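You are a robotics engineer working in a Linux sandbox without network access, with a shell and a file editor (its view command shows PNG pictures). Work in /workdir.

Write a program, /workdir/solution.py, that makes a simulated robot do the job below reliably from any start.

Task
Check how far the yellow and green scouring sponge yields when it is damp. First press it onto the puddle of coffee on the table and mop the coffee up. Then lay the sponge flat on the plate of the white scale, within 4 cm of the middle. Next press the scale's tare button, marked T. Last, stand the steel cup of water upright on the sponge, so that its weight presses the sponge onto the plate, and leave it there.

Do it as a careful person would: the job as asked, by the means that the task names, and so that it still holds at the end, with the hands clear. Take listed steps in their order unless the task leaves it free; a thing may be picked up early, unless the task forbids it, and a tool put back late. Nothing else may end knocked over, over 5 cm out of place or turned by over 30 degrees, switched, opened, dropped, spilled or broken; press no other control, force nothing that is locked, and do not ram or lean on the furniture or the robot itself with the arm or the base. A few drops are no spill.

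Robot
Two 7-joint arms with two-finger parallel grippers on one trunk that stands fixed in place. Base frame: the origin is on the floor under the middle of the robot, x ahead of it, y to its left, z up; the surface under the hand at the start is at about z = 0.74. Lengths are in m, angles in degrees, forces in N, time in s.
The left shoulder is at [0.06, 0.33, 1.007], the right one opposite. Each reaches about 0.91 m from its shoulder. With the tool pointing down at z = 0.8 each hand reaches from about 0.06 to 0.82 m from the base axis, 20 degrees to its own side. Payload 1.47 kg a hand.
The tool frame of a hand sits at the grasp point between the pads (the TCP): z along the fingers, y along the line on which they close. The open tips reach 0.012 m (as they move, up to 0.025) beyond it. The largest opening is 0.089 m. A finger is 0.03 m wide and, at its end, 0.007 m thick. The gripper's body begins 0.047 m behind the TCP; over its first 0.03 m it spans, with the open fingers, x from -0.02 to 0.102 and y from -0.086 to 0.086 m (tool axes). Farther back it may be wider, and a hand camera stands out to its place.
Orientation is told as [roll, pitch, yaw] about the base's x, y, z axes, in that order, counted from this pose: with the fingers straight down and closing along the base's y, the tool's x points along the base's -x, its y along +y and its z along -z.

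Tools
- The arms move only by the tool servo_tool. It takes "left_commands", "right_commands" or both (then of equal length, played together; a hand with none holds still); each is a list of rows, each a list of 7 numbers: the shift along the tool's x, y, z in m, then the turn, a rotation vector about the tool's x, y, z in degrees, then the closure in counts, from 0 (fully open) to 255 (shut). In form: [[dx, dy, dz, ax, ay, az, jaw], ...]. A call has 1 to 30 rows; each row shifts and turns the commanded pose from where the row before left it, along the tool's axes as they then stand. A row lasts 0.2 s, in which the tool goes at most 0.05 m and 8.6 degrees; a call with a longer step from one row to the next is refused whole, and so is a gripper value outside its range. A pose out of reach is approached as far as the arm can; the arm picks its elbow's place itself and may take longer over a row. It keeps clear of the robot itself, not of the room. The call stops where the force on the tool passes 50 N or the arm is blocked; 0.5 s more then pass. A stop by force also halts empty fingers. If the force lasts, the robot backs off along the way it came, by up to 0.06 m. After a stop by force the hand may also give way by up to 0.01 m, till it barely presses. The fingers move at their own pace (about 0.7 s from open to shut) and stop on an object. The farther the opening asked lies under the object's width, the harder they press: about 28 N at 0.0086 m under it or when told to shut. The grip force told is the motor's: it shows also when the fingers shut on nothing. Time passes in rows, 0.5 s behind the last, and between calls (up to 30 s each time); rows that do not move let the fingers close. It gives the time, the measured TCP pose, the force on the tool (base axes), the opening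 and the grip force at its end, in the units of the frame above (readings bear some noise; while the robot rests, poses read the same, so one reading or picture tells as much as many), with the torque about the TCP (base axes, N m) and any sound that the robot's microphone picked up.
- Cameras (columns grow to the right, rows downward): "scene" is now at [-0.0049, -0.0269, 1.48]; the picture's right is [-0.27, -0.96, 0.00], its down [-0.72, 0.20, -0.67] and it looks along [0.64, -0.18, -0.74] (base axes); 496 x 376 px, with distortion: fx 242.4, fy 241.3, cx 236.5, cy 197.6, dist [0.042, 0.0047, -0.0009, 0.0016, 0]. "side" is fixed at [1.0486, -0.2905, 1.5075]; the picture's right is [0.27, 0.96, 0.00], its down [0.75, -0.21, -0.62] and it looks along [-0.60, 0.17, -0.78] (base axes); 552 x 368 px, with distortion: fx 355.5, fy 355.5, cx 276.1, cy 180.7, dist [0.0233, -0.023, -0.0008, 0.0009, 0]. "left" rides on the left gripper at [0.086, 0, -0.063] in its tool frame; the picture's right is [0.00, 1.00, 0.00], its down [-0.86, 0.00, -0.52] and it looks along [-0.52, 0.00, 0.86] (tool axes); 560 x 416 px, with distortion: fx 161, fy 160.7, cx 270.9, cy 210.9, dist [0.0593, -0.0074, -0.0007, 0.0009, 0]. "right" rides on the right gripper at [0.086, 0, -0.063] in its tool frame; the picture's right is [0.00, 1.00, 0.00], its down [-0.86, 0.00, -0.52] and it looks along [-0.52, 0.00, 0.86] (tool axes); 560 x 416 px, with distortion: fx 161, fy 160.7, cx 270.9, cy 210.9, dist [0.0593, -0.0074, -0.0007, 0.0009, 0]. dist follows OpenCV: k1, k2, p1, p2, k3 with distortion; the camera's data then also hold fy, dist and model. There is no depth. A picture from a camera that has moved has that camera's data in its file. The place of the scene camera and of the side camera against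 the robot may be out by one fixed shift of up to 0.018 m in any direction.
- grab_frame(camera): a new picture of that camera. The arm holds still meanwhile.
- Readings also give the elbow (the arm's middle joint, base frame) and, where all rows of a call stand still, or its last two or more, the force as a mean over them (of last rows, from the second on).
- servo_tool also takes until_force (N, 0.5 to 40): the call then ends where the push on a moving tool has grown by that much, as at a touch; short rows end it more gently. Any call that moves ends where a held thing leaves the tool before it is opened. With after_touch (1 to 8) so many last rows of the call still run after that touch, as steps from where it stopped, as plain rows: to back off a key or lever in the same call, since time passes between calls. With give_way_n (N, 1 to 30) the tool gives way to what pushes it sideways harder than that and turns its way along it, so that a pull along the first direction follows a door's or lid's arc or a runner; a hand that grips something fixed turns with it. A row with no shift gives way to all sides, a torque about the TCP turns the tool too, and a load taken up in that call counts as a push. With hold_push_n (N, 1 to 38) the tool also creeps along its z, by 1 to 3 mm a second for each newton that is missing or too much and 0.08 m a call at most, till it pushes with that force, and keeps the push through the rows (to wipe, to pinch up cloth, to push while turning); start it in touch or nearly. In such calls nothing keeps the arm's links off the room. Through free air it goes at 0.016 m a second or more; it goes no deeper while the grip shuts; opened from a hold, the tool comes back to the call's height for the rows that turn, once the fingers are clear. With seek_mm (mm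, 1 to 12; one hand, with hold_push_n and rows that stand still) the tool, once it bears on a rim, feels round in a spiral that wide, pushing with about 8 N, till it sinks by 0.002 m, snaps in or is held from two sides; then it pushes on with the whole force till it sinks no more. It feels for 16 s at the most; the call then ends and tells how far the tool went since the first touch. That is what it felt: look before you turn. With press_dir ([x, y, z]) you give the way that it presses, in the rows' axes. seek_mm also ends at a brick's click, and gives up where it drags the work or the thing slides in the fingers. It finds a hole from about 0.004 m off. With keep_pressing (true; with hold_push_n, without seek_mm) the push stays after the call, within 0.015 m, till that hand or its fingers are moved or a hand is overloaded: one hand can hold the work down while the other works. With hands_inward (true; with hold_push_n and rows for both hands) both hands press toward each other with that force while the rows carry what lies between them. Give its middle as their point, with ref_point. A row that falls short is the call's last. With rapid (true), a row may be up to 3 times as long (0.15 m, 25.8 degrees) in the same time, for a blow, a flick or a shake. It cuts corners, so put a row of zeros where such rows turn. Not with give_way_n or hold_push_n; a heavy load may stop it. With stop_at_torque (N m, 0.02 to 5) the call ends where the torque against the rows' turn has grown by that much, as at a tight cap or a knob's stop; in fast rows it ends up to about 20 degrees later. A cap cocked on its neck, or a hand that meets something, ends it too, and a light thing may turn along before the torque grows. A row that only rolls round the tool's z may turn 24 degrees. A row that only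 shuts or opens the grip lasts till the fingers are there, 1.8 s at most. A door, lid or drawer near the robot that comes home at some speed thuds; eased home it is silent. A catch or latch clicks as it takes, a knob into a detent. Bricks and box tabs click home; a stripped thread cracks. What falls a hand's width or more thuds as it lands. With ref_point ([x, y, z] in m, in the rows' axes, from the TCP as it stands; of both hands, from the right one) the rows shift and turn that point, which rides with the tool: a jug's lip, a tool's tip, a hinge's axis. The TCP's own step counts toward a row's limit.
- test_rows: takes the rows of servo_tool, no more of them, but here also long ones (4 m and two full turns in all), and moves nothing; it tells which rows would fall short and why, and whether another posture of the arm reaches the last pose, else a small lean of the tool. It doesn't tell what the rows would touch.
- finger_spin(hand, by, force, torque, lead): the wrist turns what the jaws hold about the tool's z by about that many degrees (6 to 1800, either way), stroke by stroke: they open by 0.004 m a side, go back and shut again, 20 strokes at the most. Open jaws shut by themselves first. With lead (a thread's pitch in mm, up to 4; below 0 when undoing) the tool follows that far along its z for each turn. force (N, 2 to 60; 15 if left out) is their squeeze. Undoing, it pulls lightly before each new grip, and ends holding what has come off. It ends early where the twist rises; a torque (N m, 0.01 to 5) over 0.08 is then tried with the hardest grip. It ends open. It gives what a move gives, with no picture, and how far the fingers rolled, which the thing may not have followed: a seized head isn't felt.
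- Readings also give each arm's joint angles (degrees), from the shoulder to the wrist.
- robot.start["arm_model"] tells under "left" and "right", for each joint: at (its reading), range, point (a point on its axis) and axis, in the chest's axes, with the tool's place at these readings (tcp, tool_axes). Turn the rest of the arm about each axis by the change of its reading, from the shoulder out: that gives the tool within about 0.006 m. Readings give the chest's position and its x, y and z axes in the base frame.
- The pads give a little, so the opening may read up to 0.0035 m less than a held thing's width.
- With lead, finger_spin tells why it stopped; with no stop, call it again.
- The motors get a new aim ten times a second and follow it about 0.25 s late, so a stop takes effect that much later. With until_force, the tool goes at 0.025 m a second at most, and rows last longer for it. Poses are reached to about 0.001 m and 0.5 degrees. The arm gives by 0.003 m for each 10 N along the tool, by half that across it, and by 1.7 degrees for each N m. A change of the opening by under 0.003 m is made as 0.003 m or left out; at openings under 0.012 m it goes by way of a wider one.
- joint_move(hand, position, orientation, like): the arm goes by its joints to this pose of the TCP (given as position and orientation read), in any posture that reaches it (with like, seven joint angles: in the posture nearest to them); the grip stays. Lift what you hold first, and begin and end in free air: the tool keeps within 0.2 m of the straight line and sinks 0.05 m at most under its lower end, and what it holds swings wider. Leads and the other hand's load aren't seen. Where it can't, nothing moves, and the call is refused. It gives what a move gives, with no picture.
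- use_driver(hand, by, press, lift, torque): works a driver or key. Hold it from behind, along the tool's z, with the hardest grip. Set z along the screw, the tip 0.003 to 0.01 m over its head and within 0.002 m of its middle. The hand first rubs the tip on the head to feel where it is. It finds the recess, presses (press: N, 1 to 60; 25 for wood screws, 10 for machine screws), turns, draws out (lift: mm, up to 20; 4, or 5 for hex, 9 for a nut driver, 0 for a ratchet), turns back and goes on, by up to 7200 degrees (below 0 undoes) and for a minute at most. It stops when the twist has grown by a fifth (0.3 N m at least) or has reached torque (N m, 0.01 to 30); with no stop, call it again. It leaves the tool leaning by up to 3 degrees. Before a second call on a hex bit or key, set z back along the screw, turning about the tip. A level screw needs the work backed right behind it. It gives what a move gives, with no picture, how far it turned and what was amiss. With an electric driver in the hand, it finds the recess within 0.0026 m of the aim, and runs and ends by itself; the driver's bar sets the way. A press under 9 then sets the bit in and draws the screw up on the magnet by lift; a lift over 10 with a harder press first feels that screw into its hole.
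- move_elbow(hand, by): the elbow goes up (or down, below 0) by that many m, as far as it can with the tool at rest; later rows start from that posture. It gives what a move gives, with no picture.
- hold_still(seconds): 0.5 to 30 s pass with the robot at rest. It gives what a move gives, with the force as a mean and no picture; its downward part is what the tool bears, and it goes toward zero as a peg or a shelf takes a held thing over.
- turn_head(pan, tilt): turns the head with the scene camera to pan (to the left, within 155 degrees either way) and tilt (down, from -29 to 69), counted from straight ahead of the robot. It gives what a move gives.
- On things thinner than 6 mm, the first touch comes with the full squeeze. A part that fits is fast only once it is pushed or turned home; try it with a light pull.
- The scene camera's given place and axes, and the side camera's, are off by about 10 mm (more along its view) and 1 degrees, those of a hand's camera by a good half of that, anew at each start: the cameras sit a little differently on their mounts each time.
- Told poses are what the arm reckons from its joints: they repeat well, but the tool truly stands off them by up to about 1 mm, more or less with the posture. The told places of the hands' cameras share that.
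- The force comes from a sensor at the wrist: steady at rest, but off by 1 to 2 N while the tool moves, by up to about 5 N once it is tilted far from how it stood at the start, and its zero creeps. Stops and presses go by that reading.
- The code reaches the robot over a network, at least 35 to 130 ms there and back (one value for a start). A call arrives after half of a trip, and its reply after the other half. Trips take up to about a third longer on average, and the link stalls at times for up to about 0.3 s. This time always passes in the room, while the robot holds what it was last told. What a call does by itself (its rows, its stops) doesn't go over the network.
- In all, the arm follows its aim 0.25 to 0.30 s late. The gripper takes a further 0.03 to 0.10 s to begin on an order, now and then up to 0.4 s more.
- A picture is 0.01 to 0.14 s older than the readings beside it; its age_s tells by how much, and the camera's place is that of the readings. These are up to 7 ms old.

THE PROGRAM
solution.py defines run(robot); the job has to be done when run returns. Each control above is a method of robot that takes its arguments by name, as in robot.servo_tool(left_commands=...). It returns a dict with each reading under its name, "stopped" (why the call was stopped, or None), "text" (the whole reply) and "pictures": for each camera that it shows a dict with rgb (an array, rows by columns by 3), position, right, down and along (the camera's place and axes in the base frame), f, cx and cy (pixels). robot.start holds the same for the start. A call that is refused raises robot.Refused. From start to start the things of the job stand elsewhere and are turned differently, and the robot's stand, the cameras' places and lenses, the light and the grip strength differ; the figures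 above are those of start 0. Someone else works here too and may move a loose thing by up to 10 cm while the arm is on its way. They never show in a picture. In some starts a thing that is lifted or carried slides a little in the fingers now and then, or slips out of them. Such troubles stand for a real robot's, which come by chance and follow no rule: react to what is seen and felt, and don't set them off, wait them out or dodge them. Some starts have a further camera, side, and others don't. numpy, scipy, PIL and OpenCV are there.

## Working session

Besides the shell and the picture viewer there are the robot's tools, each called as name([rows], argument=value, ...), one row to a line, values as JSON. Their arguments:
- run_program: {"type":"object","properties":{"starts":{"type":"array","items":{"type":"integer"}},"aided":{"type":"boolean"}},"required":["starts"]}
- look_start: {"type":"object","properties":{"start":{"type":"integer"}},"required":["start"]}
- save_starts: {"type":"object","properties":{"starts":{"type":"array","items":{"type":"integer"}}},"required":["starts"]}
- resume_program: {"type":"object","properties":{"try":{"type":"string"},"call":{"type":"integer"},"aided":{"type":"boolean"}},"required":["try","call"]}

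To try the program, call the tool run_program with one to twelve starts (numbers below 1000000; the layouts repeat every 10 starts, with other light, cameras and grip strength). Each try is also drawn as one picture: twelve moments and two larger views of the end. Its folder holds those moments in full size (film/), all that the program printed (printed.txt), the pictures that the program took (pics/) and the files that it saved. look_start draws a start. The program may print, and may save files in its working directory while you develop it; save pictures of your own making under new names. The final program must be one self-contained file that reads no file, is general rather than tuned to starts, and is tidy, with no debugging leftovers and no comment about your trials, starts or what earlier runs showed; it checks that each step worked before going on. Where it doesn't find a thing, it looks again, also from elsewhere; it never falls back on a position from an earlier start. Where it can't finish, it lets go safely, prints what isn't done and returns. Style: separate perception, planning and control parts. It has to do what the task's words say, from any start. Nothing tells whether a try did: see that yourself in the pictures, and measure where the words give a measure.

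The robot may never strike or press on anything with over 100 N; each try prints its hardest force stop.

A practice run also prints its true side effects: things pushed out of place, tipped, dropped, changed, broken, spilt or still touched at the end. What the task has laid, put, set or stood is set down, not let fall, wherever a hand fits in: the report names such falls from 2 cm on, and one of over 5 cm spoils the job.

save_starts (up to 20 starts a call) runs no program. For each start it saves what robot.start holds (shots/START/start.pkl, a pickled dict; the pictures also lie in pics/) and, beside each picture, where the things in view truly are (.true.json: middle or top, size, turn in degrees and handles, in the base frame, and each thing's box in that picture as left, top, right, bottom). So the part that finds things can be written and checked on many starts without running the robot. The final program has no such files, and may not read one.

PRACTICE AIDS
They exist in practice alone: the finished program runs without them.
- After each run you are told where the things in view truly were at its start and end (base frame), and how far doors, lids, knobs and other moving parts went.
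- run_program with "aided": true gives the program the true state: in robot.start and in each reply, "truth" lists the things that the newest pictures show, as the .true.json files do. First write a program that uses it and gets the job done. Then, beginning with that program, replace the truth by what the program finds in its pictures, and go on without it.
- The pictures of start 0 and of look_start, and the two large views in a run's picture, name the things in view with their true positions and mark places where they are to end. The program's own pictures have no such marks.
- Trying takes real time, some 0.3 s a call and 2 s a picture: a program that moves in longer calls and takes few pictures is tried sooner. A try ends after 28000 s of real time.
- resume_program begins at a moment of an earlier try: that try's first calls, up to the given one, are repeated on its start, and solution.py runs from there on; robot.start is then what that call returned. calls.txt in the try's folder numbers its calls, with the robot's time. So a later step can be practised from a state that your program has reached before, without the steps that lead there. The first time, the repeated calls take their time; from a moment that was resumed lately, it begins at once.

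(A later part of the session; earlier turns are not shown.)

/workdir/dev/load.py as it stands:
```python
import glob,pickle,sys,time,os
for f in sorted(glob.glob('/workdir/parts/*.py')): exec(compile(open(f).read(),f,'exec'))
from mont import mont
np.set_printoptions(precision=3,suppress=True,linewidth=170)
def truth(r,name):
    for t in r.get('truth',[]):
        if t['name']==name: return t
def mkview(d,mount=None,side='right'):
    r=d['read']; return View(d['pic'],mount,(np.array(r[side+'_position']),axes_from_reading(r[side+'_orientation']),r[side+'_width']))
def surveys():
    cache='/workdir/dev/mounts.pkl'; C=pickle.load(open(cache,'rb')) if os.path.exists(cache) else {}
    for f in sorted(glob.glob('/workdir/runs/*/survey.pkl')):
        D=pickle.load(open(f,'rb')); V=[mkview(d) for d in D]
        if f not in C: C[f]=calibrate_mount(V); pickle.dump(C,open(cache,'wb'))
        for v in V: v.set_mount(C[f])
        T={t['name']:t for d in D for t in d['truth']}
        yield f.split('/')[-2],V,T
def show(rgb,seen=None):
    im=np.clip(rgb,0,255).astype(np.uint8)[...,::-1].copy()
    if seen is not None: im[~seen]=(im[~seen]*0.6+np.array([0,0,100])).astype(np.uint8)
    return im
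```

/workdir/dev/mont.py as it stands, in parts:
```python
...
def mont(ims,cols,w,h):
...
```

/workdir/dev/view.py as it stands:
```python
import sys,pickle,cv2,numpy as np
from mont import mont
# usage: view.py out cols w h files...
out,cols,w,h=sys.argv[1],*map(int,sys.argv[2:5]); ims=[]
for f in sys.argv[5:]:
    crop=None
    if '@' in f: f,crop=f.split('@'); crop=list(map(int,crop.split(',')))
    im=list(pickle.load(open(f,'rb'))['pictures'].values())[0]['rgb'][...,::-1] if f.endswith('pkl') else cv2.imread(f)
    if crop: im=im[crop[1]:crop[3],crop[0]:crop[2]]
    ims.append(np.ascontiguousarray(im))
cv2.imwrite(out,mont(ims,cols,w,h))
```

```bash
cd /workdir; cat dev/e3.py dev/e5.py dev/ov.py dev/mont.py; nproc; free -g; ls runs/007_start0 runs/005_start0; python3 -c "
import pickle
s=pickle.load(open('shots/0/start.pkl','rb'))
print(s.keys()); print(s['arm_model'])"
```

```text
def sp(r):
    t=truth(r,'sponge'); print('   sponge',t and (t['centre'],t['corners'],t['top_z']))
def cp(r):
    t=truth(r,'steel cup'); print('   cup',t and (t['centre'],t['tilt'],t['foot_top_z']))
def run(robot):
    L=Hand(robot,'left',None); R=Hand(robot,'right',None)
    t=truth(robot.start,'sponge'); c=np.array(t['centre']); k=np.array(t['corners'])
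    pan=np.array(truth(robot.start,'packing scale pan')['top']); but=np.array(truth(robot.start,'packing scale tare button')['handles'][0]); cup=np.array(truth(robot.start,'steel cup')['centre'])
    e=[k[1]-k[0],k[2]-k[1]]; e=max(e,key=lambda v:np.hypot(*v[:2])); yaw=(np.degrees(np.arctan2(e[1],e[0]))+90)%180-90
    r=jm(L,[0.45,0.45,1.12],leaning(15,0),[-15,0,0,110,0,70,0]); 
    r=jm(L,[0.62,0.24,0.87],leaning(-70,20),[0,30,0,110,0,70,-80]); 
    R.last=r
    R.go([R.p[0]-0.03,R.p[1],1.13],tag='up')
    jm(R,[0.5,-0.1,1.08],leaning(20,25),[25,-10,0,120,0,45,0])
    R.shot('a')
    G=leaning(yaw,35)
    R.go([c[0],c[1],0.87],G,tag='over')
    R.go([c[0]-0.003,c[1],0.772],G,tag='down',step=0.02,until_force=8)
    R.grip(120)
    R.go(R.p+[0,0,0.05],G,tag='lift',step=0.02); sp(R.shot('e'))
    G=leaning(20,35); P=np.array([0.55,0.03,0]); s=np.array([-np.sin(.35),np.cos(.35),0]); f=np.array([np.cos(.35),np.sin(.35),0])
    R.go(P+[0,0,0.80],G,tag='to puddle')
    R.go(P+[0,0,0.765],G,tag='press',step=0.005,until_force=4)
    R.note(robot.hold_still(seconds=1),'hold')
    P[2]=R.p[2]-0.001
    R.play(R.rows([(P+0.03*s,G),(P-0.03*s,G),(P-0.03*s+0.015*f,G),(P+0.03*s+0.015*f,G)],step=0.008),'wipe'); sp(R.shot('g'))
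    R.play(R.rows([(P+0.03*s-0.015*f,G),(P-0.03*s-0.015*f,G),(P,G)],step=0.008),'wipe')
    R.go(P+[0,0,0.05],G,tag='lift',step=0.02)
    R.go([0.6,-0.08,0.88],G,tag='aside'); sp(R.shot('h'))
    G=leaning(17,35); f=np.array([np.cos(.3),np.sin(.3),0])
    R.go(pan-0.004*f+[0,0,0.06],G,tag='over scale'); sp(R.shot('i'))
    R.go(pan-0.004*f+[0,0,0.025],G,tag='lay',step=0.005,until_force=3)
    R.grip(0)
    R.go(R.p+[0,0,0.06],G,tag='up'); r=R.shot('j'); sp(r); sc=np.array(truth(r,'sponge')['centre'])
    R.grip(255)
    tip=G@np.array([-0.015,0,0.025])
    R.go(but-tip+[0,0,0.05],G,tag='over button'); R.shot('k')
    R.go(but-tip+[0,0,0.008],G,tag='over button')
    R.go(but-tip+[0,0,-0.008],G,tag='press',step=0.002,until_force=5); R.shot('l'); R.shot('l_l','left')
    R.go(R.p+[0,0,0.08],G,tag='up'); R.grip(0); R.shot('m')
    R.go([0.78,-0.22,0.97],leaning(-25,35),tag='fw')
    G=leaning(-45,35); f=np.array([.707,-.707,0])
    R.go([0.80,-0.28,0.92],G,tag='fw')
    R.note(robot.move_elbow(hand='right',by=-0.03),'elbow')
    g=np.array([cup[0],cup[1],0.826-0.014])+0.008*f
    R.go(g+[0,0,0.06],G,tag='over cup'); R.shot('n')
    R.go(g,G,tag='down',step=0.01,until_force=6); R.shot('o'); R.shot('o_s','side')
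    R.grip(40); R.grip(90); cp(R.shot('p'))
    R.go(g+[0,0,0.07],G,tag='lift',step=0.01); cp(R.shot('q'))
    R.note(robot.hold_still(seconds=1),'hold')
    G=leaning(10,35); f=np.array([np.cos(.1745),np.sin(.1745),0])
    g=np.array([sc[0],sc[1],0.79+0.064])+0.008*f
    R.go(g+[0,0,0.028],G,tag='carry',step=0.012,turn=3); cp(R.shot('r')); R.shot('r_l','left')
    for dz in (0.004,0.001,-0.001,-0.003):
        R.go(g+[0,0,dz],G,tag='lower',step=0.004)
        R.note(robot.hold_still(seconds=0.5),'hold')
    cp(R.shot('s'))
    R.grip(40); R.grip(0)
    R.go(g+[0,0,0.06]-0.02*f,G,tag='up',step=0.01); r=R.shot('t'); cp(r); sp(r); R.shot('t_l','left')
    R.go([0.62,-0.1,0.98],G,tag='away'); R.shot('u'); R.shot('u_s','side')
def run(robot):
    import builtins,io,contextlib
    buf=io.StringIO()
    with contextlib.redirect_stdout(buf): go(robot)
    open('log.txt','w').write(buf.getvalue())
def go(robot):
    L=Hand(robot,'left',None); R=Hand(robot,'right',None)
    pan=np.array(truth(robot.start,'packing scale pan')['top'])
    r=jm(L,[0.42,0.50,1.12],leaning(15,0),[-15,0,0,110,0,70,0]); 
    R.last=r
    R.go([R.p[0]-0.03,R.p[1],1.13],tag='up')
    out=[]
    def shot():
        r=robot.grab_frame(camera='right'); out.append(dict(pic=dict(r['pictures']['right']),read={k:v for k,v in R.last.items() if k not in('pictures','truth','text')},truth=r['truth']))
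    jm(R,[0.45,-0.05,1.08],leaning(30,25),[30,-10,0,120,0,45,0]); shot()
    for p,h,l in [([0.60,0.06,1.07],65,30),([0.68,-0.10,1.07],10,50),([0.60,-0.15,1.10],10,5),([0.62,-0.24,1.10],-40,25)]:
        R.go(p,leaning(h,l)); shot()
    R.go([0.62,-0.05,1.05],leaning(20,30))
    for d,h,l in [([-0.13,0.07,0.16],-20,30),([-0.12,0.03,0.12],20,45),([-0.13,0.02,0.14],70,25)]:
        R.go(pan+d,leaning(h,l)); shot()
    pickle.dump(out,open('survey.pkl','wb'))
from base import *
from mont import mont
def proj(c,X):
    Rc=np.array([c['right'],c['down'],c['along']]); x=(np.atleast_2d(X)-c['position'])@Rc.T
    u=x[:,:2]/x[:,2:]; r2=(u**2).sum(1,keepdims=True); k=c['dist']
    u=u*(1+k[0]*r2+k[1]*r2**2)
    return u*[c['f'],c['fy']]+[c['cx'],c['cy']],x[:,2]
# link, offset from shoulder in zero pose, radius
S=[(3,(0.0525,0.0,0.293),0.06),(3,(0.0525,-0.05,0.293),0.055),(4,(0.0525,0.06,0.293),0.052),(4,(0.01,0.045,0.35),0.045),(4,(-0.025,0.01,0.41),0.045),(4,(-0.025,0,0.455),0.045),
(5,(-0.025,-0.005,0.50),0.042),(5,(-0.025,-0.04,0.54),0.036),(5,(-0.025,-0.07,0.585),0.034),(5,(-0.025,-0.065,0.635),0.042),(6,(-0.025,0,0.635),0.045),(6,(-0.10,0,0.625),0.045),(6,(-0.10,0,0.68),0.042),(7,(-0.10,0,0.73),0.04),(7,(-0.10,0,0.78),0.045)]
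def spheres(K,q):
    def frames(q):
        R=np.eye(3);t=np.zeros(3);out=[]
        for j in range(7):
            p=R@K.point[j]+t; d=q[j]-K.at[j]; k=K.K[j]
            R=R@(np.eye(3)+np.sin(d)*k+(1-np.cos(d))*k@k); t=p-R@K.point[j]; out.append((R,t))
        return out
    F0=frames(np.zeros(7));F=frames(q); res=[]
    for l,o,r in S:
        x=F0[l-1][0].T@(K.point[0]+o-F0[l-1][1]); res.append((F[l-1][0]@x+F[l-1][1],r))
    return res
if __name__=='__main__':
  d=pickle.load(open('shots/2/start.pkl','rb'))
  K=Kin(d['arm_model']['right'],np.array(d['chest position']))
  ims=[]
  for n in ['c_side','e_side','f_side','a_scene','c_scene','f_scene']:
    r=pickle.load(open(f'runs/003_start2/{n}.pkl','rb')); c=list(r['pictures'].values())[0]
    q=r.get('right_joint angles') or {'c':[15.2, 34.4, 2.3, 93.1, -13.5, 21.4, 17.9],'e':[26.0, 46.5, -24.1, 70.9, -16.7, 46.2, 66.3],'f':[41.9, 60.9, -53.6, 74.2, 22.3, 40.7, 47.1],'a':[23.7, -14.9, 4.8, 122.6, -3.3, 47.8, 10.4]}[n[0]]
    im=cv2.resize(c['rgb'][...,::-1],None,fx=2,fy=2,interpolation=cv2.INTER_CUBIC)
    for x,rad in spheres(K,np.radians(q)):
        u,z=proj(c,x); cv2.circle(im,tuple((u[0]*2+.5).astype(int).tolist()),int(2*rad*c['f']/z[0]),(0,0,255),1)
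    ims.append(im[:520,200:900] if 'side' in n else im[:520,292:])
  print(list(r))
  cv2.imwrite('dev/v.png',mont(ims,3,600,446))
import pickle, sys
import numpy as np, cv2
def mont(ims,cols,w,h):
    rows=(len(ims)+cols-1)//cols
    M=np.zeros((rows*h,cols*w,3),np.uint8)
    for i,im in enumerate(ims):
        if im is None: continue
        s=min(w/im.shape[1],h/im.shape[0])
        im=cv2.resize(im,None,fx=s,fy=s,interpolation=cv2.INTER_CUBIC if s>1 else cv2.INTER_AREA)[:h,:w]
        M[i//cols*h:i//cols*h+im.shape[0],i%cols*w:i%cols*w+im.shape[1]]=im
    return M
if __name__=='__main__':
  for s in range(10):
    d=pickle.load(open(f'shots/{s}/start.pkl','rb'))
    ims=[d['pictures'][c]['rgb'][...,::-1] if c in d['pictures'] else None for c in('scene','side','left','right')]
    cv2.imwrite(f'dev/s{s}.png',mont(ims,2,840,624))
2
               total        used        free      shared  buff/cache   available
Mem:               3           0           3           0           0           3
Swap:              0           0           0
runs/005_start0:
a.pkl
calls.txt
e.pkl
film
film.png
g.pkl
h.pkl
i.pkl
j.pkl
k.pkl
l.pkl
l_l.pkl
m.pkl
n.pkl
o.pkl
o_s.pkl
p.pkl
pics
printed.txt
q.pkl
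r.pkl
r_l.pkl
s.pkl
solution.py
t.pkl
t_l.pkl
u.pkl
u_s.pkl

runs/007_start0:
calls.txt
film
film.png
log.txt
pics
printed.txt
solution.py
survey.pkl
dict_keys(['stopped', 'text', 'time', 'left_position', 'left_orientation', 'left_wrist_force', 'left_wrist_torque', 'left_width', 'left_gripper_force', 'left_joint angles', 'left_elbow', 'right_position', 'right_orientation', 'right_wrist_force', 'right_wrist_torque', 'right_width', 'right_gripper_force', 'right_joint angles', 'right_elbow', 'chest position', 'chest axes', 'head pan, tilt', 'pictures', 'arm_model'])
{'left': {'at': [57.45, -10.54, -27.47, 112.82, -4.97, 76.63, -148.46], 'range': [[-175.0, 175.0], [-116.0, 118.0], [-175.0, 175.0], [-3.0, 181.0], [-175.0, 175.0], [-95.0, 178.0], [-175.0, 175.0]], 'point': [[0.06, 0.33, 0.0], [0.06, 0.33, 0.0], [0.0312, 0.3752, 0.2881], [0.0762, 0.3496, 0.2966], [0.3789, 0.1717, 0.2924], [0.3789, 0.1717, 0.2924], [0.4437, 0.132, 0.1953]], 'axis': [[0.0, 0.0, -1.0], [0.843, 0.538, 0.0], [0.0984, -0.1542, -0.9831], [0.5039, 0.8596, -0.0844], [-0.8291, 0.5088, 0.2316], [0.523, 0.8523, -0.0001], [0.0004, -0.0001, 1.0]], 'slides': [False, False, False, False, False, False, False], 'tcp': [0.4436, 0.132, 0.0455], 'tool_axes': [[-1.0, -0.0001, 0.0004], [-0.0001, 1.0, 0.0001], [-0.0004, 0.0001, -1.0]]}, 'right': {'at': [-55.73, -22.21, 45.56, 127.93, 16.82, 68.9, 161.46], 'range': [[-175.0, 175.0], [-116.0, 118.0], [-175.0, 175.0], [-3.0, 181.0], [-175.0, 175.0], [-95.0, 178.0], [-175.0, 175.0]], 'point': [[0.06, -0.33, 0.0], [0.06, -0.33, 0.0], [-0.0024, -0.2385, 0.2713], [0.0478, -0.2455, 0.2852], [0.3831, -0.3346, 0.2309], [0.3831, -0.3346, 0.2309], [0.4551, -0.3589, 0.1339]], 'axis': [[0.0, 0.0, 1.0], [0.8264, 0.563, 0.0], [-0.2129, 0.3124, 0.9258], [0.2064, 0.9405, -0.2699], [0.8841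, -0.2975, -0.3604], [0.3189, 0.9478, 0.0], [-0.0004, 0.0002, -1.0]], 'slides': [False, False, False, False, False, False, False], 'tcp': [0.455, -0.3588, -0.0159], 'tool_axes': [[-1.0, 0.001, 0.0004], [0.001, 1.0, 0.0002], [-0.0004, 0.0002, -1.0]]}}
```

View /workdir/start0/pics/000_side.png

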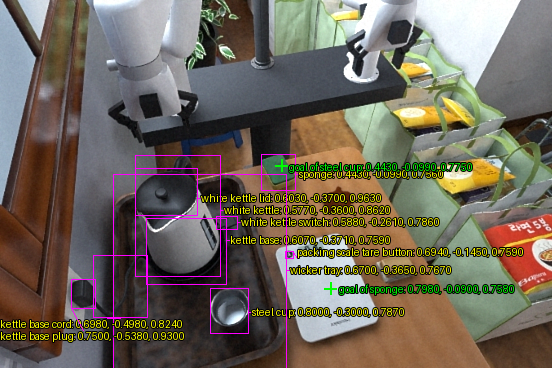

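View /workdir/start0/pics/000_scene.png

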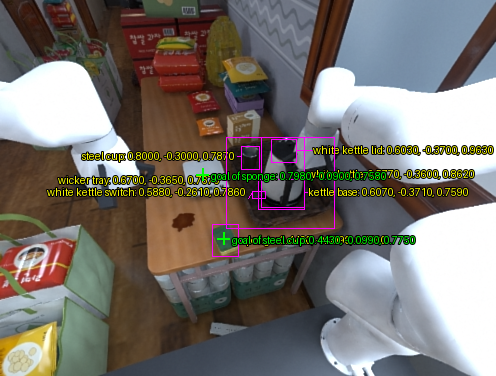

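```bash
cd /workdir/dev; cat > t3.py <<'E'
from load import *
for n,V,T in surveys():
    if n==sys.argv[1]:
        cv2.imwrite('v.png',mont([show(v.rgb,v.open>0) for v in V],3,560,416))
        for k,t in T.items(): print(k,{a:b for a,b in t.items() if a not in('name','box')})
        break
E
python3 t3.py 007_start1
```

```text
sponge {'centre': [0.6, -0.117, 0.756], 'corners': [[0.652, -0.13, 0.743], [0.592, -0.064, 0.743], [0.548, -0.104, 0.743], [0.608, -0.17, 0.757]], 'top_z': 0.772}
packing scale pan {'top': [0.798, -0.09, 0.758], 'size': [0.146, 0.14], 'yaw': -90.0}
packing scale tare button {'centre': [0.694, -0.145, 0.759], 'handles': [[0.694, -0.145, 0.761]], 'moves': 'slides', 'axis': [0.0, 0.0, -1.0], 'now': -0.0, 'shut_open': [0.0, 0.002]}
steel cup {'centre': [0.8, -0.3, 0.787], 'size': [0.074, 0.072, 0.078], 'yaw': -90.0, 'tilt': 0, 'foot_top_z': [0.748, 0.826]}
white kettle lid {'centre': [0.603, -0.371, 0.963], 'handles': [[0.619, -0.376, 0.986]], 'moves': 'turns', 'axis': [-0.34, -0.94, 0.0], 'pivot': [0.549, -0.35, 0.963], 'now': -0.0, 'shut_open': [0.0, 82.0]}
white kettle switch {'centre': [0.588, -0.262, 0.786], 'handles': [[0.587, -0.257, 0.79]], 'moves': 'turns', 'axis': [-0.99, -0.17, 0.0], 'pivot': [0.594, -0.3, 0.786], 'now': 0.0, 'shut_open': [0.0, 14.0]}
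white kettle {'centre': [0.577, -0.361, 0.862], 'size': [0.219, 0.156, 0.196], 'yaw': 160.0, 'tilt': 0, 'foot_top_z': [0.764, 0.96], 'handles': [[0.489, -0.329, 0.877]]}
polishing pad {'centre': [0.79, 0.08, 0.757], 'size': [0.07, 0.05, 0.034], 'yaw': -90.0, 'tilt': 0, 'foot_top_z': [0.74, 0.774]}
packing scale {'centre': [0.78, -0.09, 0.749], 'size': [0.17, 0.22, 0.018], 'yaw': -90.0, 'tilt': 0, 'foot_top_z': [0.74, 0.758]}
wicker tray {'centre': [0.67, -0.365, 0.767], 'size': [0.31, 0.44, 0.055], 'yaw': -90.0, 'tilt': 0, 'foot_top_z': [0.74, 0.795]}
kettle base {'centre': [0.607, -0.371, 0.759], 'size': [0.179, 0.179, 0.023], 'yaw': 160.0, 'tilt': 0, 'foot_top_z': [0.748, 0.771]}
kettle base plug {'centre': [0.75, -0.538, 0.93], 'size': [0.036, 0.04, 0.043], 'yaw': 180.0, 'tilt': 90, 'foot_top_z': [0.91, 0.95]}
kettle base cord {'centre': [0.698, -0.499, 0.824], 'corners': [[0.755, -0.522, 0.83], [0.615, -0.464, 0.763], [0.615, -0.464, 0.763], [0.75, -0.527, 0.872]], 'top_z': 0.9}
root tea box {'centre': [1.011, -0.328, 0.772], 'size': [0.14, 0.075, 0.065], 'yaw': -83.0, 'tilt': 0, 'foot_top_z': [0.74, 0.805]}
```

View /workdir/dev/v.png

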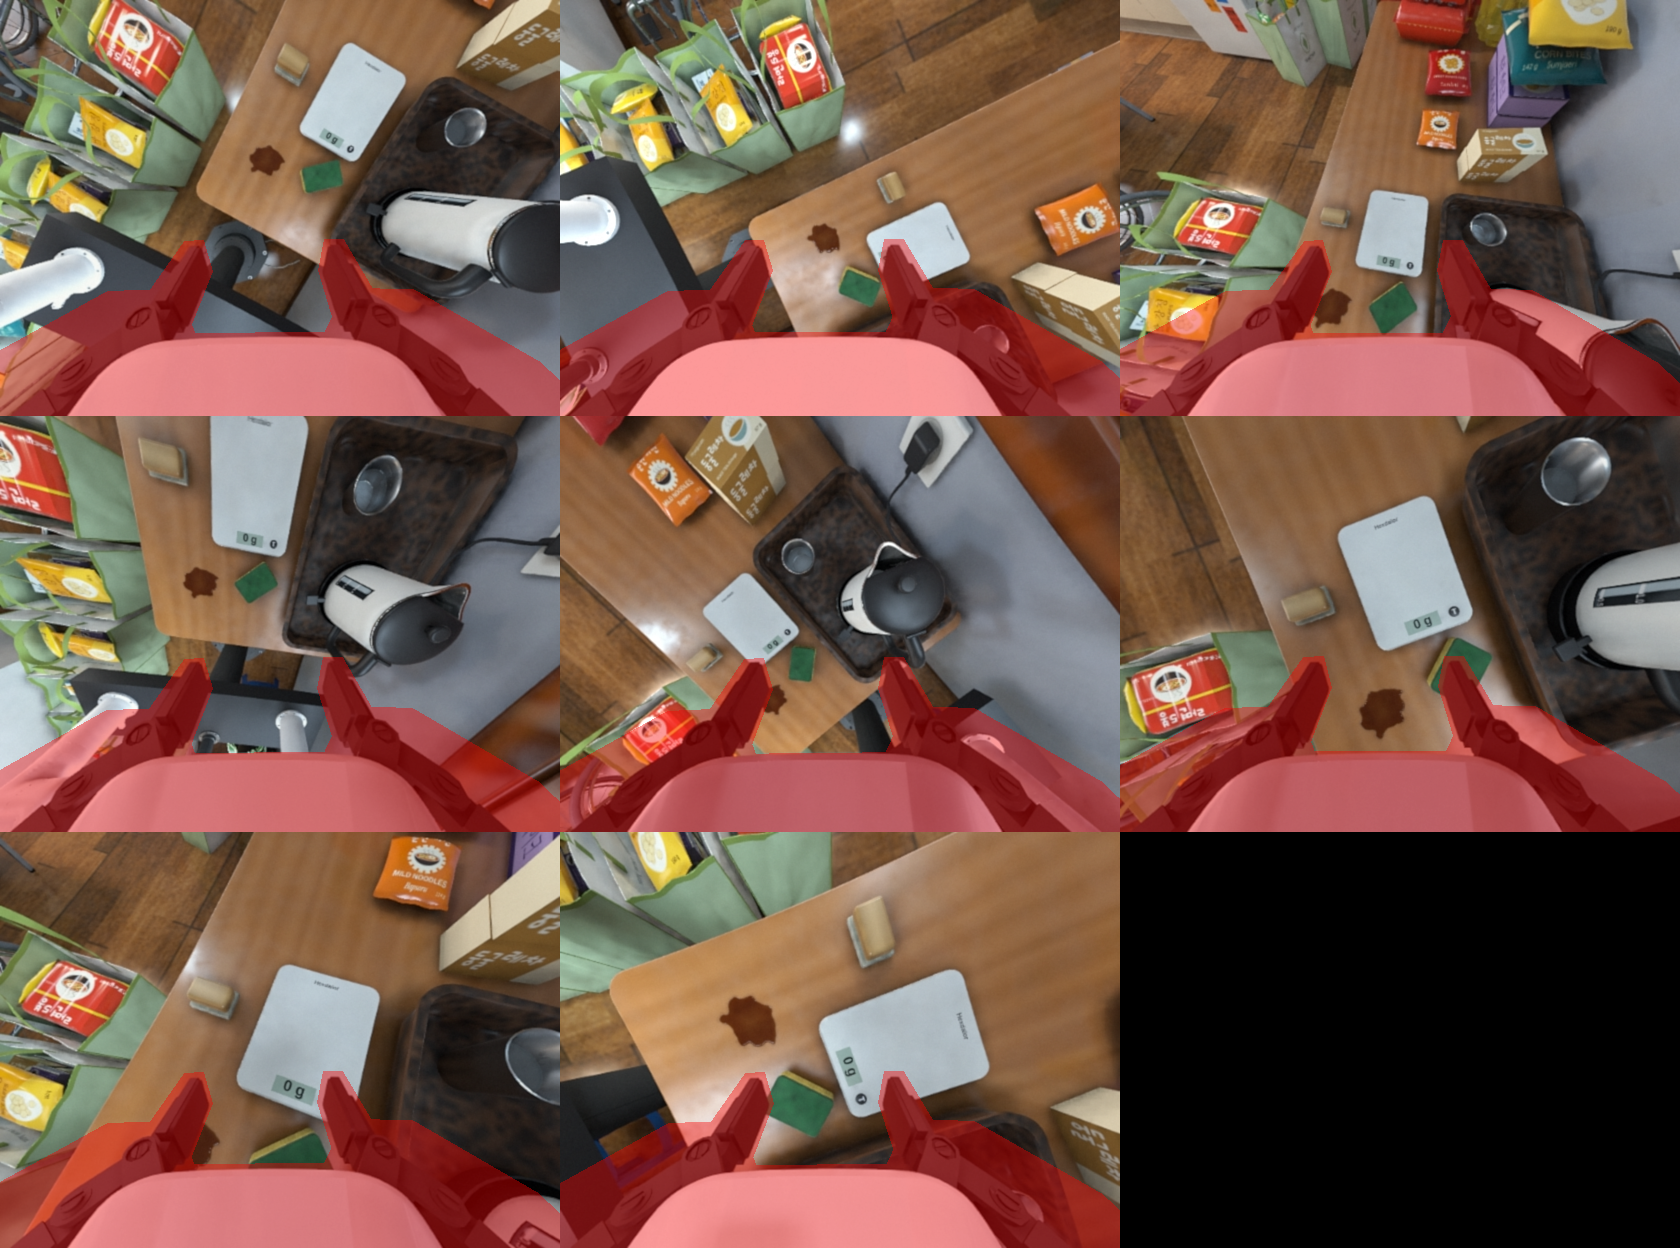

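```bash
cd /workdir/dev; R=../runs/005_start0; python3 view.py v.png 4 448 333 $R/e.pkl $R/g.pkl $R/h.pkl $R/i.pkl $R/j.pkl $R/k.pkl $R/m.pkl $R/n.pkl $R/o.pkl $R/p.pkl $R/q.pkl $R/r.pkl $R/s.pkl $R/t.pkl $R/u.pkl $R/o_s.pkl; cut -c1-230 $R/printed.txt | tail -52
```

```text
grip t 18.8 p [0.4397, -0.0987, 0.7724] o [0.0, 35.0, -172.3] F [-0.7, -0.9, 3.6] w 0.0497 g 6.5 q [-15.5, 17.6, 45.7, 143.3, -115.3, 24.8, 127.7] stop None []
lift t 20.2 p [0.44, -0.1001, 0.821] o [0.1, 34.9, -172.0] F [1.0, -0.5, -0.1] w 0.049 g 5.8 q [-17.6, 5.0, 46.0, 145.6, -100.2, 14.7, 115.4] stop None []
   sponge ([0.445, -0.099, 0.802], [[0.492, -0.124, 0.789], [0.483, -0.062, 0.789], [0.397, -0.074, 0.79], [0.406, -0.136, 0.79]], 0.819)
to puddle t 21.9 p [0.5495, 0.0306, 0.7996] o [0.1, 34.6, -160.0] F [0.6, -0.1, 0.1] w 0.049 g 5.1 q [-5.4, 38.6, 44.4, 114.5, -95.9, 28.0, 90.6] stop None []
press t 24.0 p [0.5505, 0.0311, 0.7735] o [-0.1, 35.4, -160.2] F [0.3, -0.4, 2.1] w 0.0493 g 6.0 q [-3.5, 42.0, 42.0, 113.2, -103.2, 28.0, 96.6] stop stopped in row 7 (right hand): the force on the tool changed by as much as was a
hold t 25.6 p [0.5503, 0.0299, 0.7731] o [-0.1, 35.5, -160.2] F [0.8, 0.3, 2.6] w 0.0493 g 6.1 q [-3.6, 42.0, 42.0, 113.3, -103.4, 27.9, 96.8] stop None []
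wipe t 30.6 p [0.5549, 0.062, 0.7722] o [0.4, 34.8, -159.7] F [1.3, -2.2, 3.4] w 0.0493 g 6.0 q [1.3, 45.0, 41.4, 108.1, -98.6, 30.5, 92.9] stop None []
   sponge ([0.56, 0.063, 0.756], [[0.612, 0.049, 0.744], [0.591, 0.107, 0.769], [0.508, 0.076, 0.769], [0.529, 0.019, 0.744]], 0.772)
wipe t 34.6 p [0.549, 0.0305, 0.7723] o [-0.1, 35.2, -160.1] F [0.4, -2.0, 3.0] w 0.0493 g 6.5 q [-3.1, 41.8, 41.5, 113.4, -102.9, 27.6, 96.6] stop None []
lift t 35.8 p [0.5504, 0.0301, 0.8209] o [-0.3, 35.1, -160.0] F [0.4, 0.0, 0.0] w 0.049 g 5.3 q [-6.1, 35.2, 44.6, 115.5, -91.9, 26.3, 87.9] stop None []
aside t 37.2 p [0.5995, -0.0782, 0.8806] o [0.2, 34.9, -159.8] F [0.7, -0.2, 0.7] w 0.049 g 5.4 q [-26.6, 26.0, 50.3, 121.1, -73.9, 17.2, 61.9] stop None []
   sponge ([0.605, -0.077, 0.861], [[0.656, -0.092, 0.848], [0.635, -0.033, 0.848], [0.553, -0.063, 0.849], [0.575, -0.122, 0.849]], 0.878)
over scale t 39.2 p [0.7942, -0.093, 0.8174] o [-0.1, 34.8, -163.1] F [0.6, -0.4, -0.3] w 0.049 g 5.1 q [-11.5, 62.0, 42.7, 74.9, -68.6, 29.0, 39.3] stop None []
   sponge ([0.799, -0.091, 0.798], [[0.85, -0.108, 0.785], [0.832, -0.049, 0.785], [0.748, -0.074, 0.786], [0.767, -0.134, 0.786]], 0.815)
lay t 41.4 p [0.7952, -0.0918, 0.7917] o [-0.1, 35.0, -163.2] F [0.4, -0.4, 1.9] w 0.0493 g 5.9 q [-9.9, 64.3, 40.2, 73.5, -70.0, 26.6, 40.9] stop stopped in row 7 (right hand): the force on the tool changed by as much as was aske
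grip t 42.5 p [0.7948, -0.0919, 0.7914] o [-0.1, 35.0, -163.2] F [0.7, -0.2, 0.1] w 0.0889 g 0.0 q [-9.9, 64.3, 40.1, 73.7, -70.1, 26.6, 41.0] stop None []
up t 43.5 p [0.7937, -0.0918, 0.8512] o [0.0, 34.9, -163.1] F [0.4, 0.1, 0.0] w 0.0889 g 0.1 q [-12.0, 58.4, 43.8, 75.9, -64.8, 30.9, 37.1] stop None []
   sponge ([0.798, -0.09, 0.774], [[0.85, -0.106, 0.761], [0.832, -0.048, 0.761], [0.747, -0.075, 0.761], [0.764, -0.132, 0.761]], 0.79)
grip t 45.0 p [0.7941, -0.092, 0.8515] o [0.0, 35.0, -163.2] F [0.8, 0.0, 0.0] w 0.0 g 23.0 q [-12.0, 58.4, 43.8, 75.8, -64.8, 30.9, 37.1] stop None []
over button t 46.2 p [0.6926, -0.1461, 0.8397] o [0.0, 35.2, -163.2] F [1.0, 0.1, 0.7] w 0.0 g 23.0 q [-24.7, 40.6, 41.4, 106.5, -75.9, 17.0, 54.1] stop None []
over button t 47.3 p [0.6926, -0.1444, 0.7986] o [0.0, 35.1, -162.6] F [0.7, 0.3, 0.4] w 0.0 g 22.4 q [-20.3, 44.7, 35.7, 104.1, -83.5, 13.9, 60.7] stop None []
press t 49.8 p [0.6922, -0.1459, 0.787] o [0.0, 35.0, -163.1] F [0.3, -0.2, 2.2] w 0.0 g 21.9 q [-19.1, 45.6, 34.1, 103.4, -86.0, 13.4, 63.7] stop stopped in row 9 (right hand): the force on the tool changed by as much as was aske
up t 51.3 p [0.6914, -0.1461, 0.8664] o [0.0, 34.9, -163.1] F [1.0, -0.1, 0.2] w 0.0 g 23.1 q [-26.3, 37.2, 43.7, 107.8, -68.3, 18.2, 48.0] stop None []
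grip t 52.7 p [0.6915, -0.1459, 0.8665] o [0.0, 34.9, -163.1] F [0.8, -0.3, 0.3] w 0.0889 g 0.0 q [-26.2, 37.3, 43.7, 107.8, -68.3, 18.2, 48.1] stop None []
fw t 54.7 p [0.7807, -0.2205, 0.9695] o [0.3, 34.8, 155.3] F [0.6, -0.7, 0.4] w 0.0889 g 0.1 q [-11.8, 39.4, 36.8, 78.3, -58.4, 52.6, 68.9] stop None []
fw t 55.9 p [0.8007, -0.2777, 0.9215] o [-0.3, 35.0, 135.2] F [-0.2, -0.2, 0.4] w 0.0889 g 0.0 q [-5.9, 47.9, 28.5, 67.5, -59.5, 60.1, 83.2] stop None []
elbow t 57.1 p [0.8006, -0.2785, 0.9202] o [-0.3, 35.0, 135.0] F [0.5, -0.4, 0.2] w 0.0889 g 0.0 q [-17.5, 56.2, 53.6, 66.5, -79.4, 71.3, 87.0] stop None []
over cup t 58.1 p [0.8057, -0.3065, 0.8721] o [0.0, 35.0, 135.0] F [0.2, -0.4, 0.3] w 0.0889 g 0.1 q [-20.3, 59.8, 52.3, 68.4, -82.9, 67.1, 88.6] stop None []
down t 61.1 p [0.8055, -0.3057, 0.8118] o [0.0, 35.0, 135.0] F [0.7, -0.4, 0.4] w 0.0889 g 0.0 q [-18.8, 63.9, 48.1, 68.9, -85.5, 62.6, 92.6] stop None []
grip t 62.3 p [0.8056, -0.3055, 0.812] o [-0.1, 35.0, 135.0] F [0.6, -0.6, 0.4] w 0.0749 g 0.0 q [-18.8, 63.9, 48.2, 68.9, -85.5, 62.6, 92.6] stop None []
grip t 63.3 p [0.8056, -0.3054, 0.8122] o [0.0, 35.0, 135.0] F [0.5, -0.4, 0.6] w 0.0727 g 27.7 q [-18.8, 63.9, 48.2, 68.9, -85.5, 62.6, 92.6] stop None []
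   cup ([0.8, -0.3, 0.787], 0, [0.748, 0.826])
lift t 65.4 p [0.8052, -0.3043, 0.8821] o [0.0, 35.0, 135.1] F [0.0, -0.5, -1.7] w 0.0727 g 27.9 q [-19.9, 58.7, 52.0, 68.2, -81.7, 67.4, 88.0] stop None []
   cup ([0.8, -0.299, 0.857], 0, [0.818, 0.896])
hold t 67.1 p [0.8053, -0.3047, 0.8818] o [0.0, 35.0, 135.0] F [-0.1, 0.0, -1.4] w 0.0727 g 27.9 q [-19.9, 58.7, 52.0, 68.2, -81.7, 67.4, 88.0] stop None []
carry t 71.5 p [0.8059, -0.0884, 0.8815] o [0.1, 35.0, -170.1] F [0.9, 0.4, -1.2] w 0.0727 g 28.1 q [-15.8, 66.3, 62.1, 69.6, -82.6, 47.5, 46.3] stop None []
   cup ([0.799, -0.09, 0.857], 0, [0.817, 0.896])
lower t 73.4 p [0.8061, -0.0896, 0.8579] o [0.1, 35.0, -170.2] F [0.7, 0.0, -1.5] w 0.0727 g 27.5 q [-15.4, 67.8, 60.2, 69.8, -83.9, 45.4, 47.7] stop None []
hold t 74.5 p [0.8061, -0.0894, 0.8584] o [0.1, 35.1, -170.2] F [0.6, 0.0, -1.5] w 0.0727 g 27.7 q [-15.4, 67.7, 60.2, 69.8, -83.9, 45.4, 47.7] stop None []
lower t 75.3 p [0.8055, -0.0884, 0.855] o [0.1, 35.1, -169.7] F [0.5, -0.2, -1.3] w 0.0727 g 27.8 q [-15.5, 67.9, 60.1, 70.0, -84.0, 44.8, 47.5] stop None []
hold t 76.3 p [0.8056, -0.0884, 0.8545] o [0.1, 35.1, -169.7] F [0.6, -0.1, -1.4] w 0.0727 g 27.8 q [-15.4, 68.0, 60.0, 70.0, -84.0, 44.8, 47.5] stop None []
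lower t 77.1 p [0.8058, -0.0884, 0.8537] o [-0.2, 34.7, -169.8] F [0.9, -0.3, 0.2] w 0.0727 g 28.1 q [-15.3, 68.3, 60.2, 69.5, -83.4, 45.2, 46.9] stop None []
hold t 78.2 p [0.8057, -0.0884, 0.8535] o [-0.1, 34.7, -169.8] F [0.9, -0.2, 0.6] w 0.0727 g 27.6 q [-15.3, 68.2, 60.2, 69.5, -83.5, 45.2, 46.9] stop None []
lower t 79.0 p [0.8054, -0.0879, 0.8526] o [0.1, 35.1, -170.1] F [0.5, 0.2, 2.9] w 0.0731 g 27.1 q [-15.1, 68.0, 59.7, 69.9, -84.2, 44.8, 48.1] stop None []
hold t 80.1 p [0.8057, -0.0882, 0.8524] o [-0.1, 35.1, -170.2] F [0.2, 0.5, 3.3] w 0.0731 g 26.9 q [-15.2, 68.1, 59.7, 69.8, -84.1, 44.7, 48.1] stop None []
   cup ([0.799, -0.09, 0.828], 1, [0.788, 0.868])
grip t 82.4 p [0.8052, -0.0883, 0.8525] o [0.0, 35.0, -170.2] F [0.9, 0.0, 0.1] w 0.0756 g 0.1 q [-15.2, 67.9, 59.6, 70.0, -84.1, 44.8, 48.2] stop None []
grip t 83.4 p [0.8052, -0.0883, 0.8525] o [0.0, 35.0, -170.2] F [0.7, 0.1, 0.2] w 0.0886 g 0.0 q [-15.2, 67.9, 59.6, 70.0, -84.1, 44.8, 48.2] stop None []
up t 85.4 p [0.7875, -0.0928, 0.9122] o [0.0, 35.0, -170.2] F [0.8, -0.3, 0.1] w 0.0886 g 0.0 q [-19.2, 60.3, 62.7, 75.9, -79.2, 47.6, 47.5] stop None []
   cup ([0.798, -0.088, 0.829], 0, [0.789, 0.868])
   sponge ([0.798, -0.09, 0.774], [[0.85, -0.106, 0.761], [0.832, -0.048, 0.761], [0.747, -0.075, 0.761], [0.764, -0.132, 0.761]], 0.79)
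away t 87.1 p [0.6193, -0.1014, 0.9789] o [-0.2, 35.1, -170.0] F [0.6, -0.3, -0.1] w 0.0886 g 0.0 q [-50.1, 36.4, 84.9, 115.5, -73.2, 44.2, 61.4] stop None []
```

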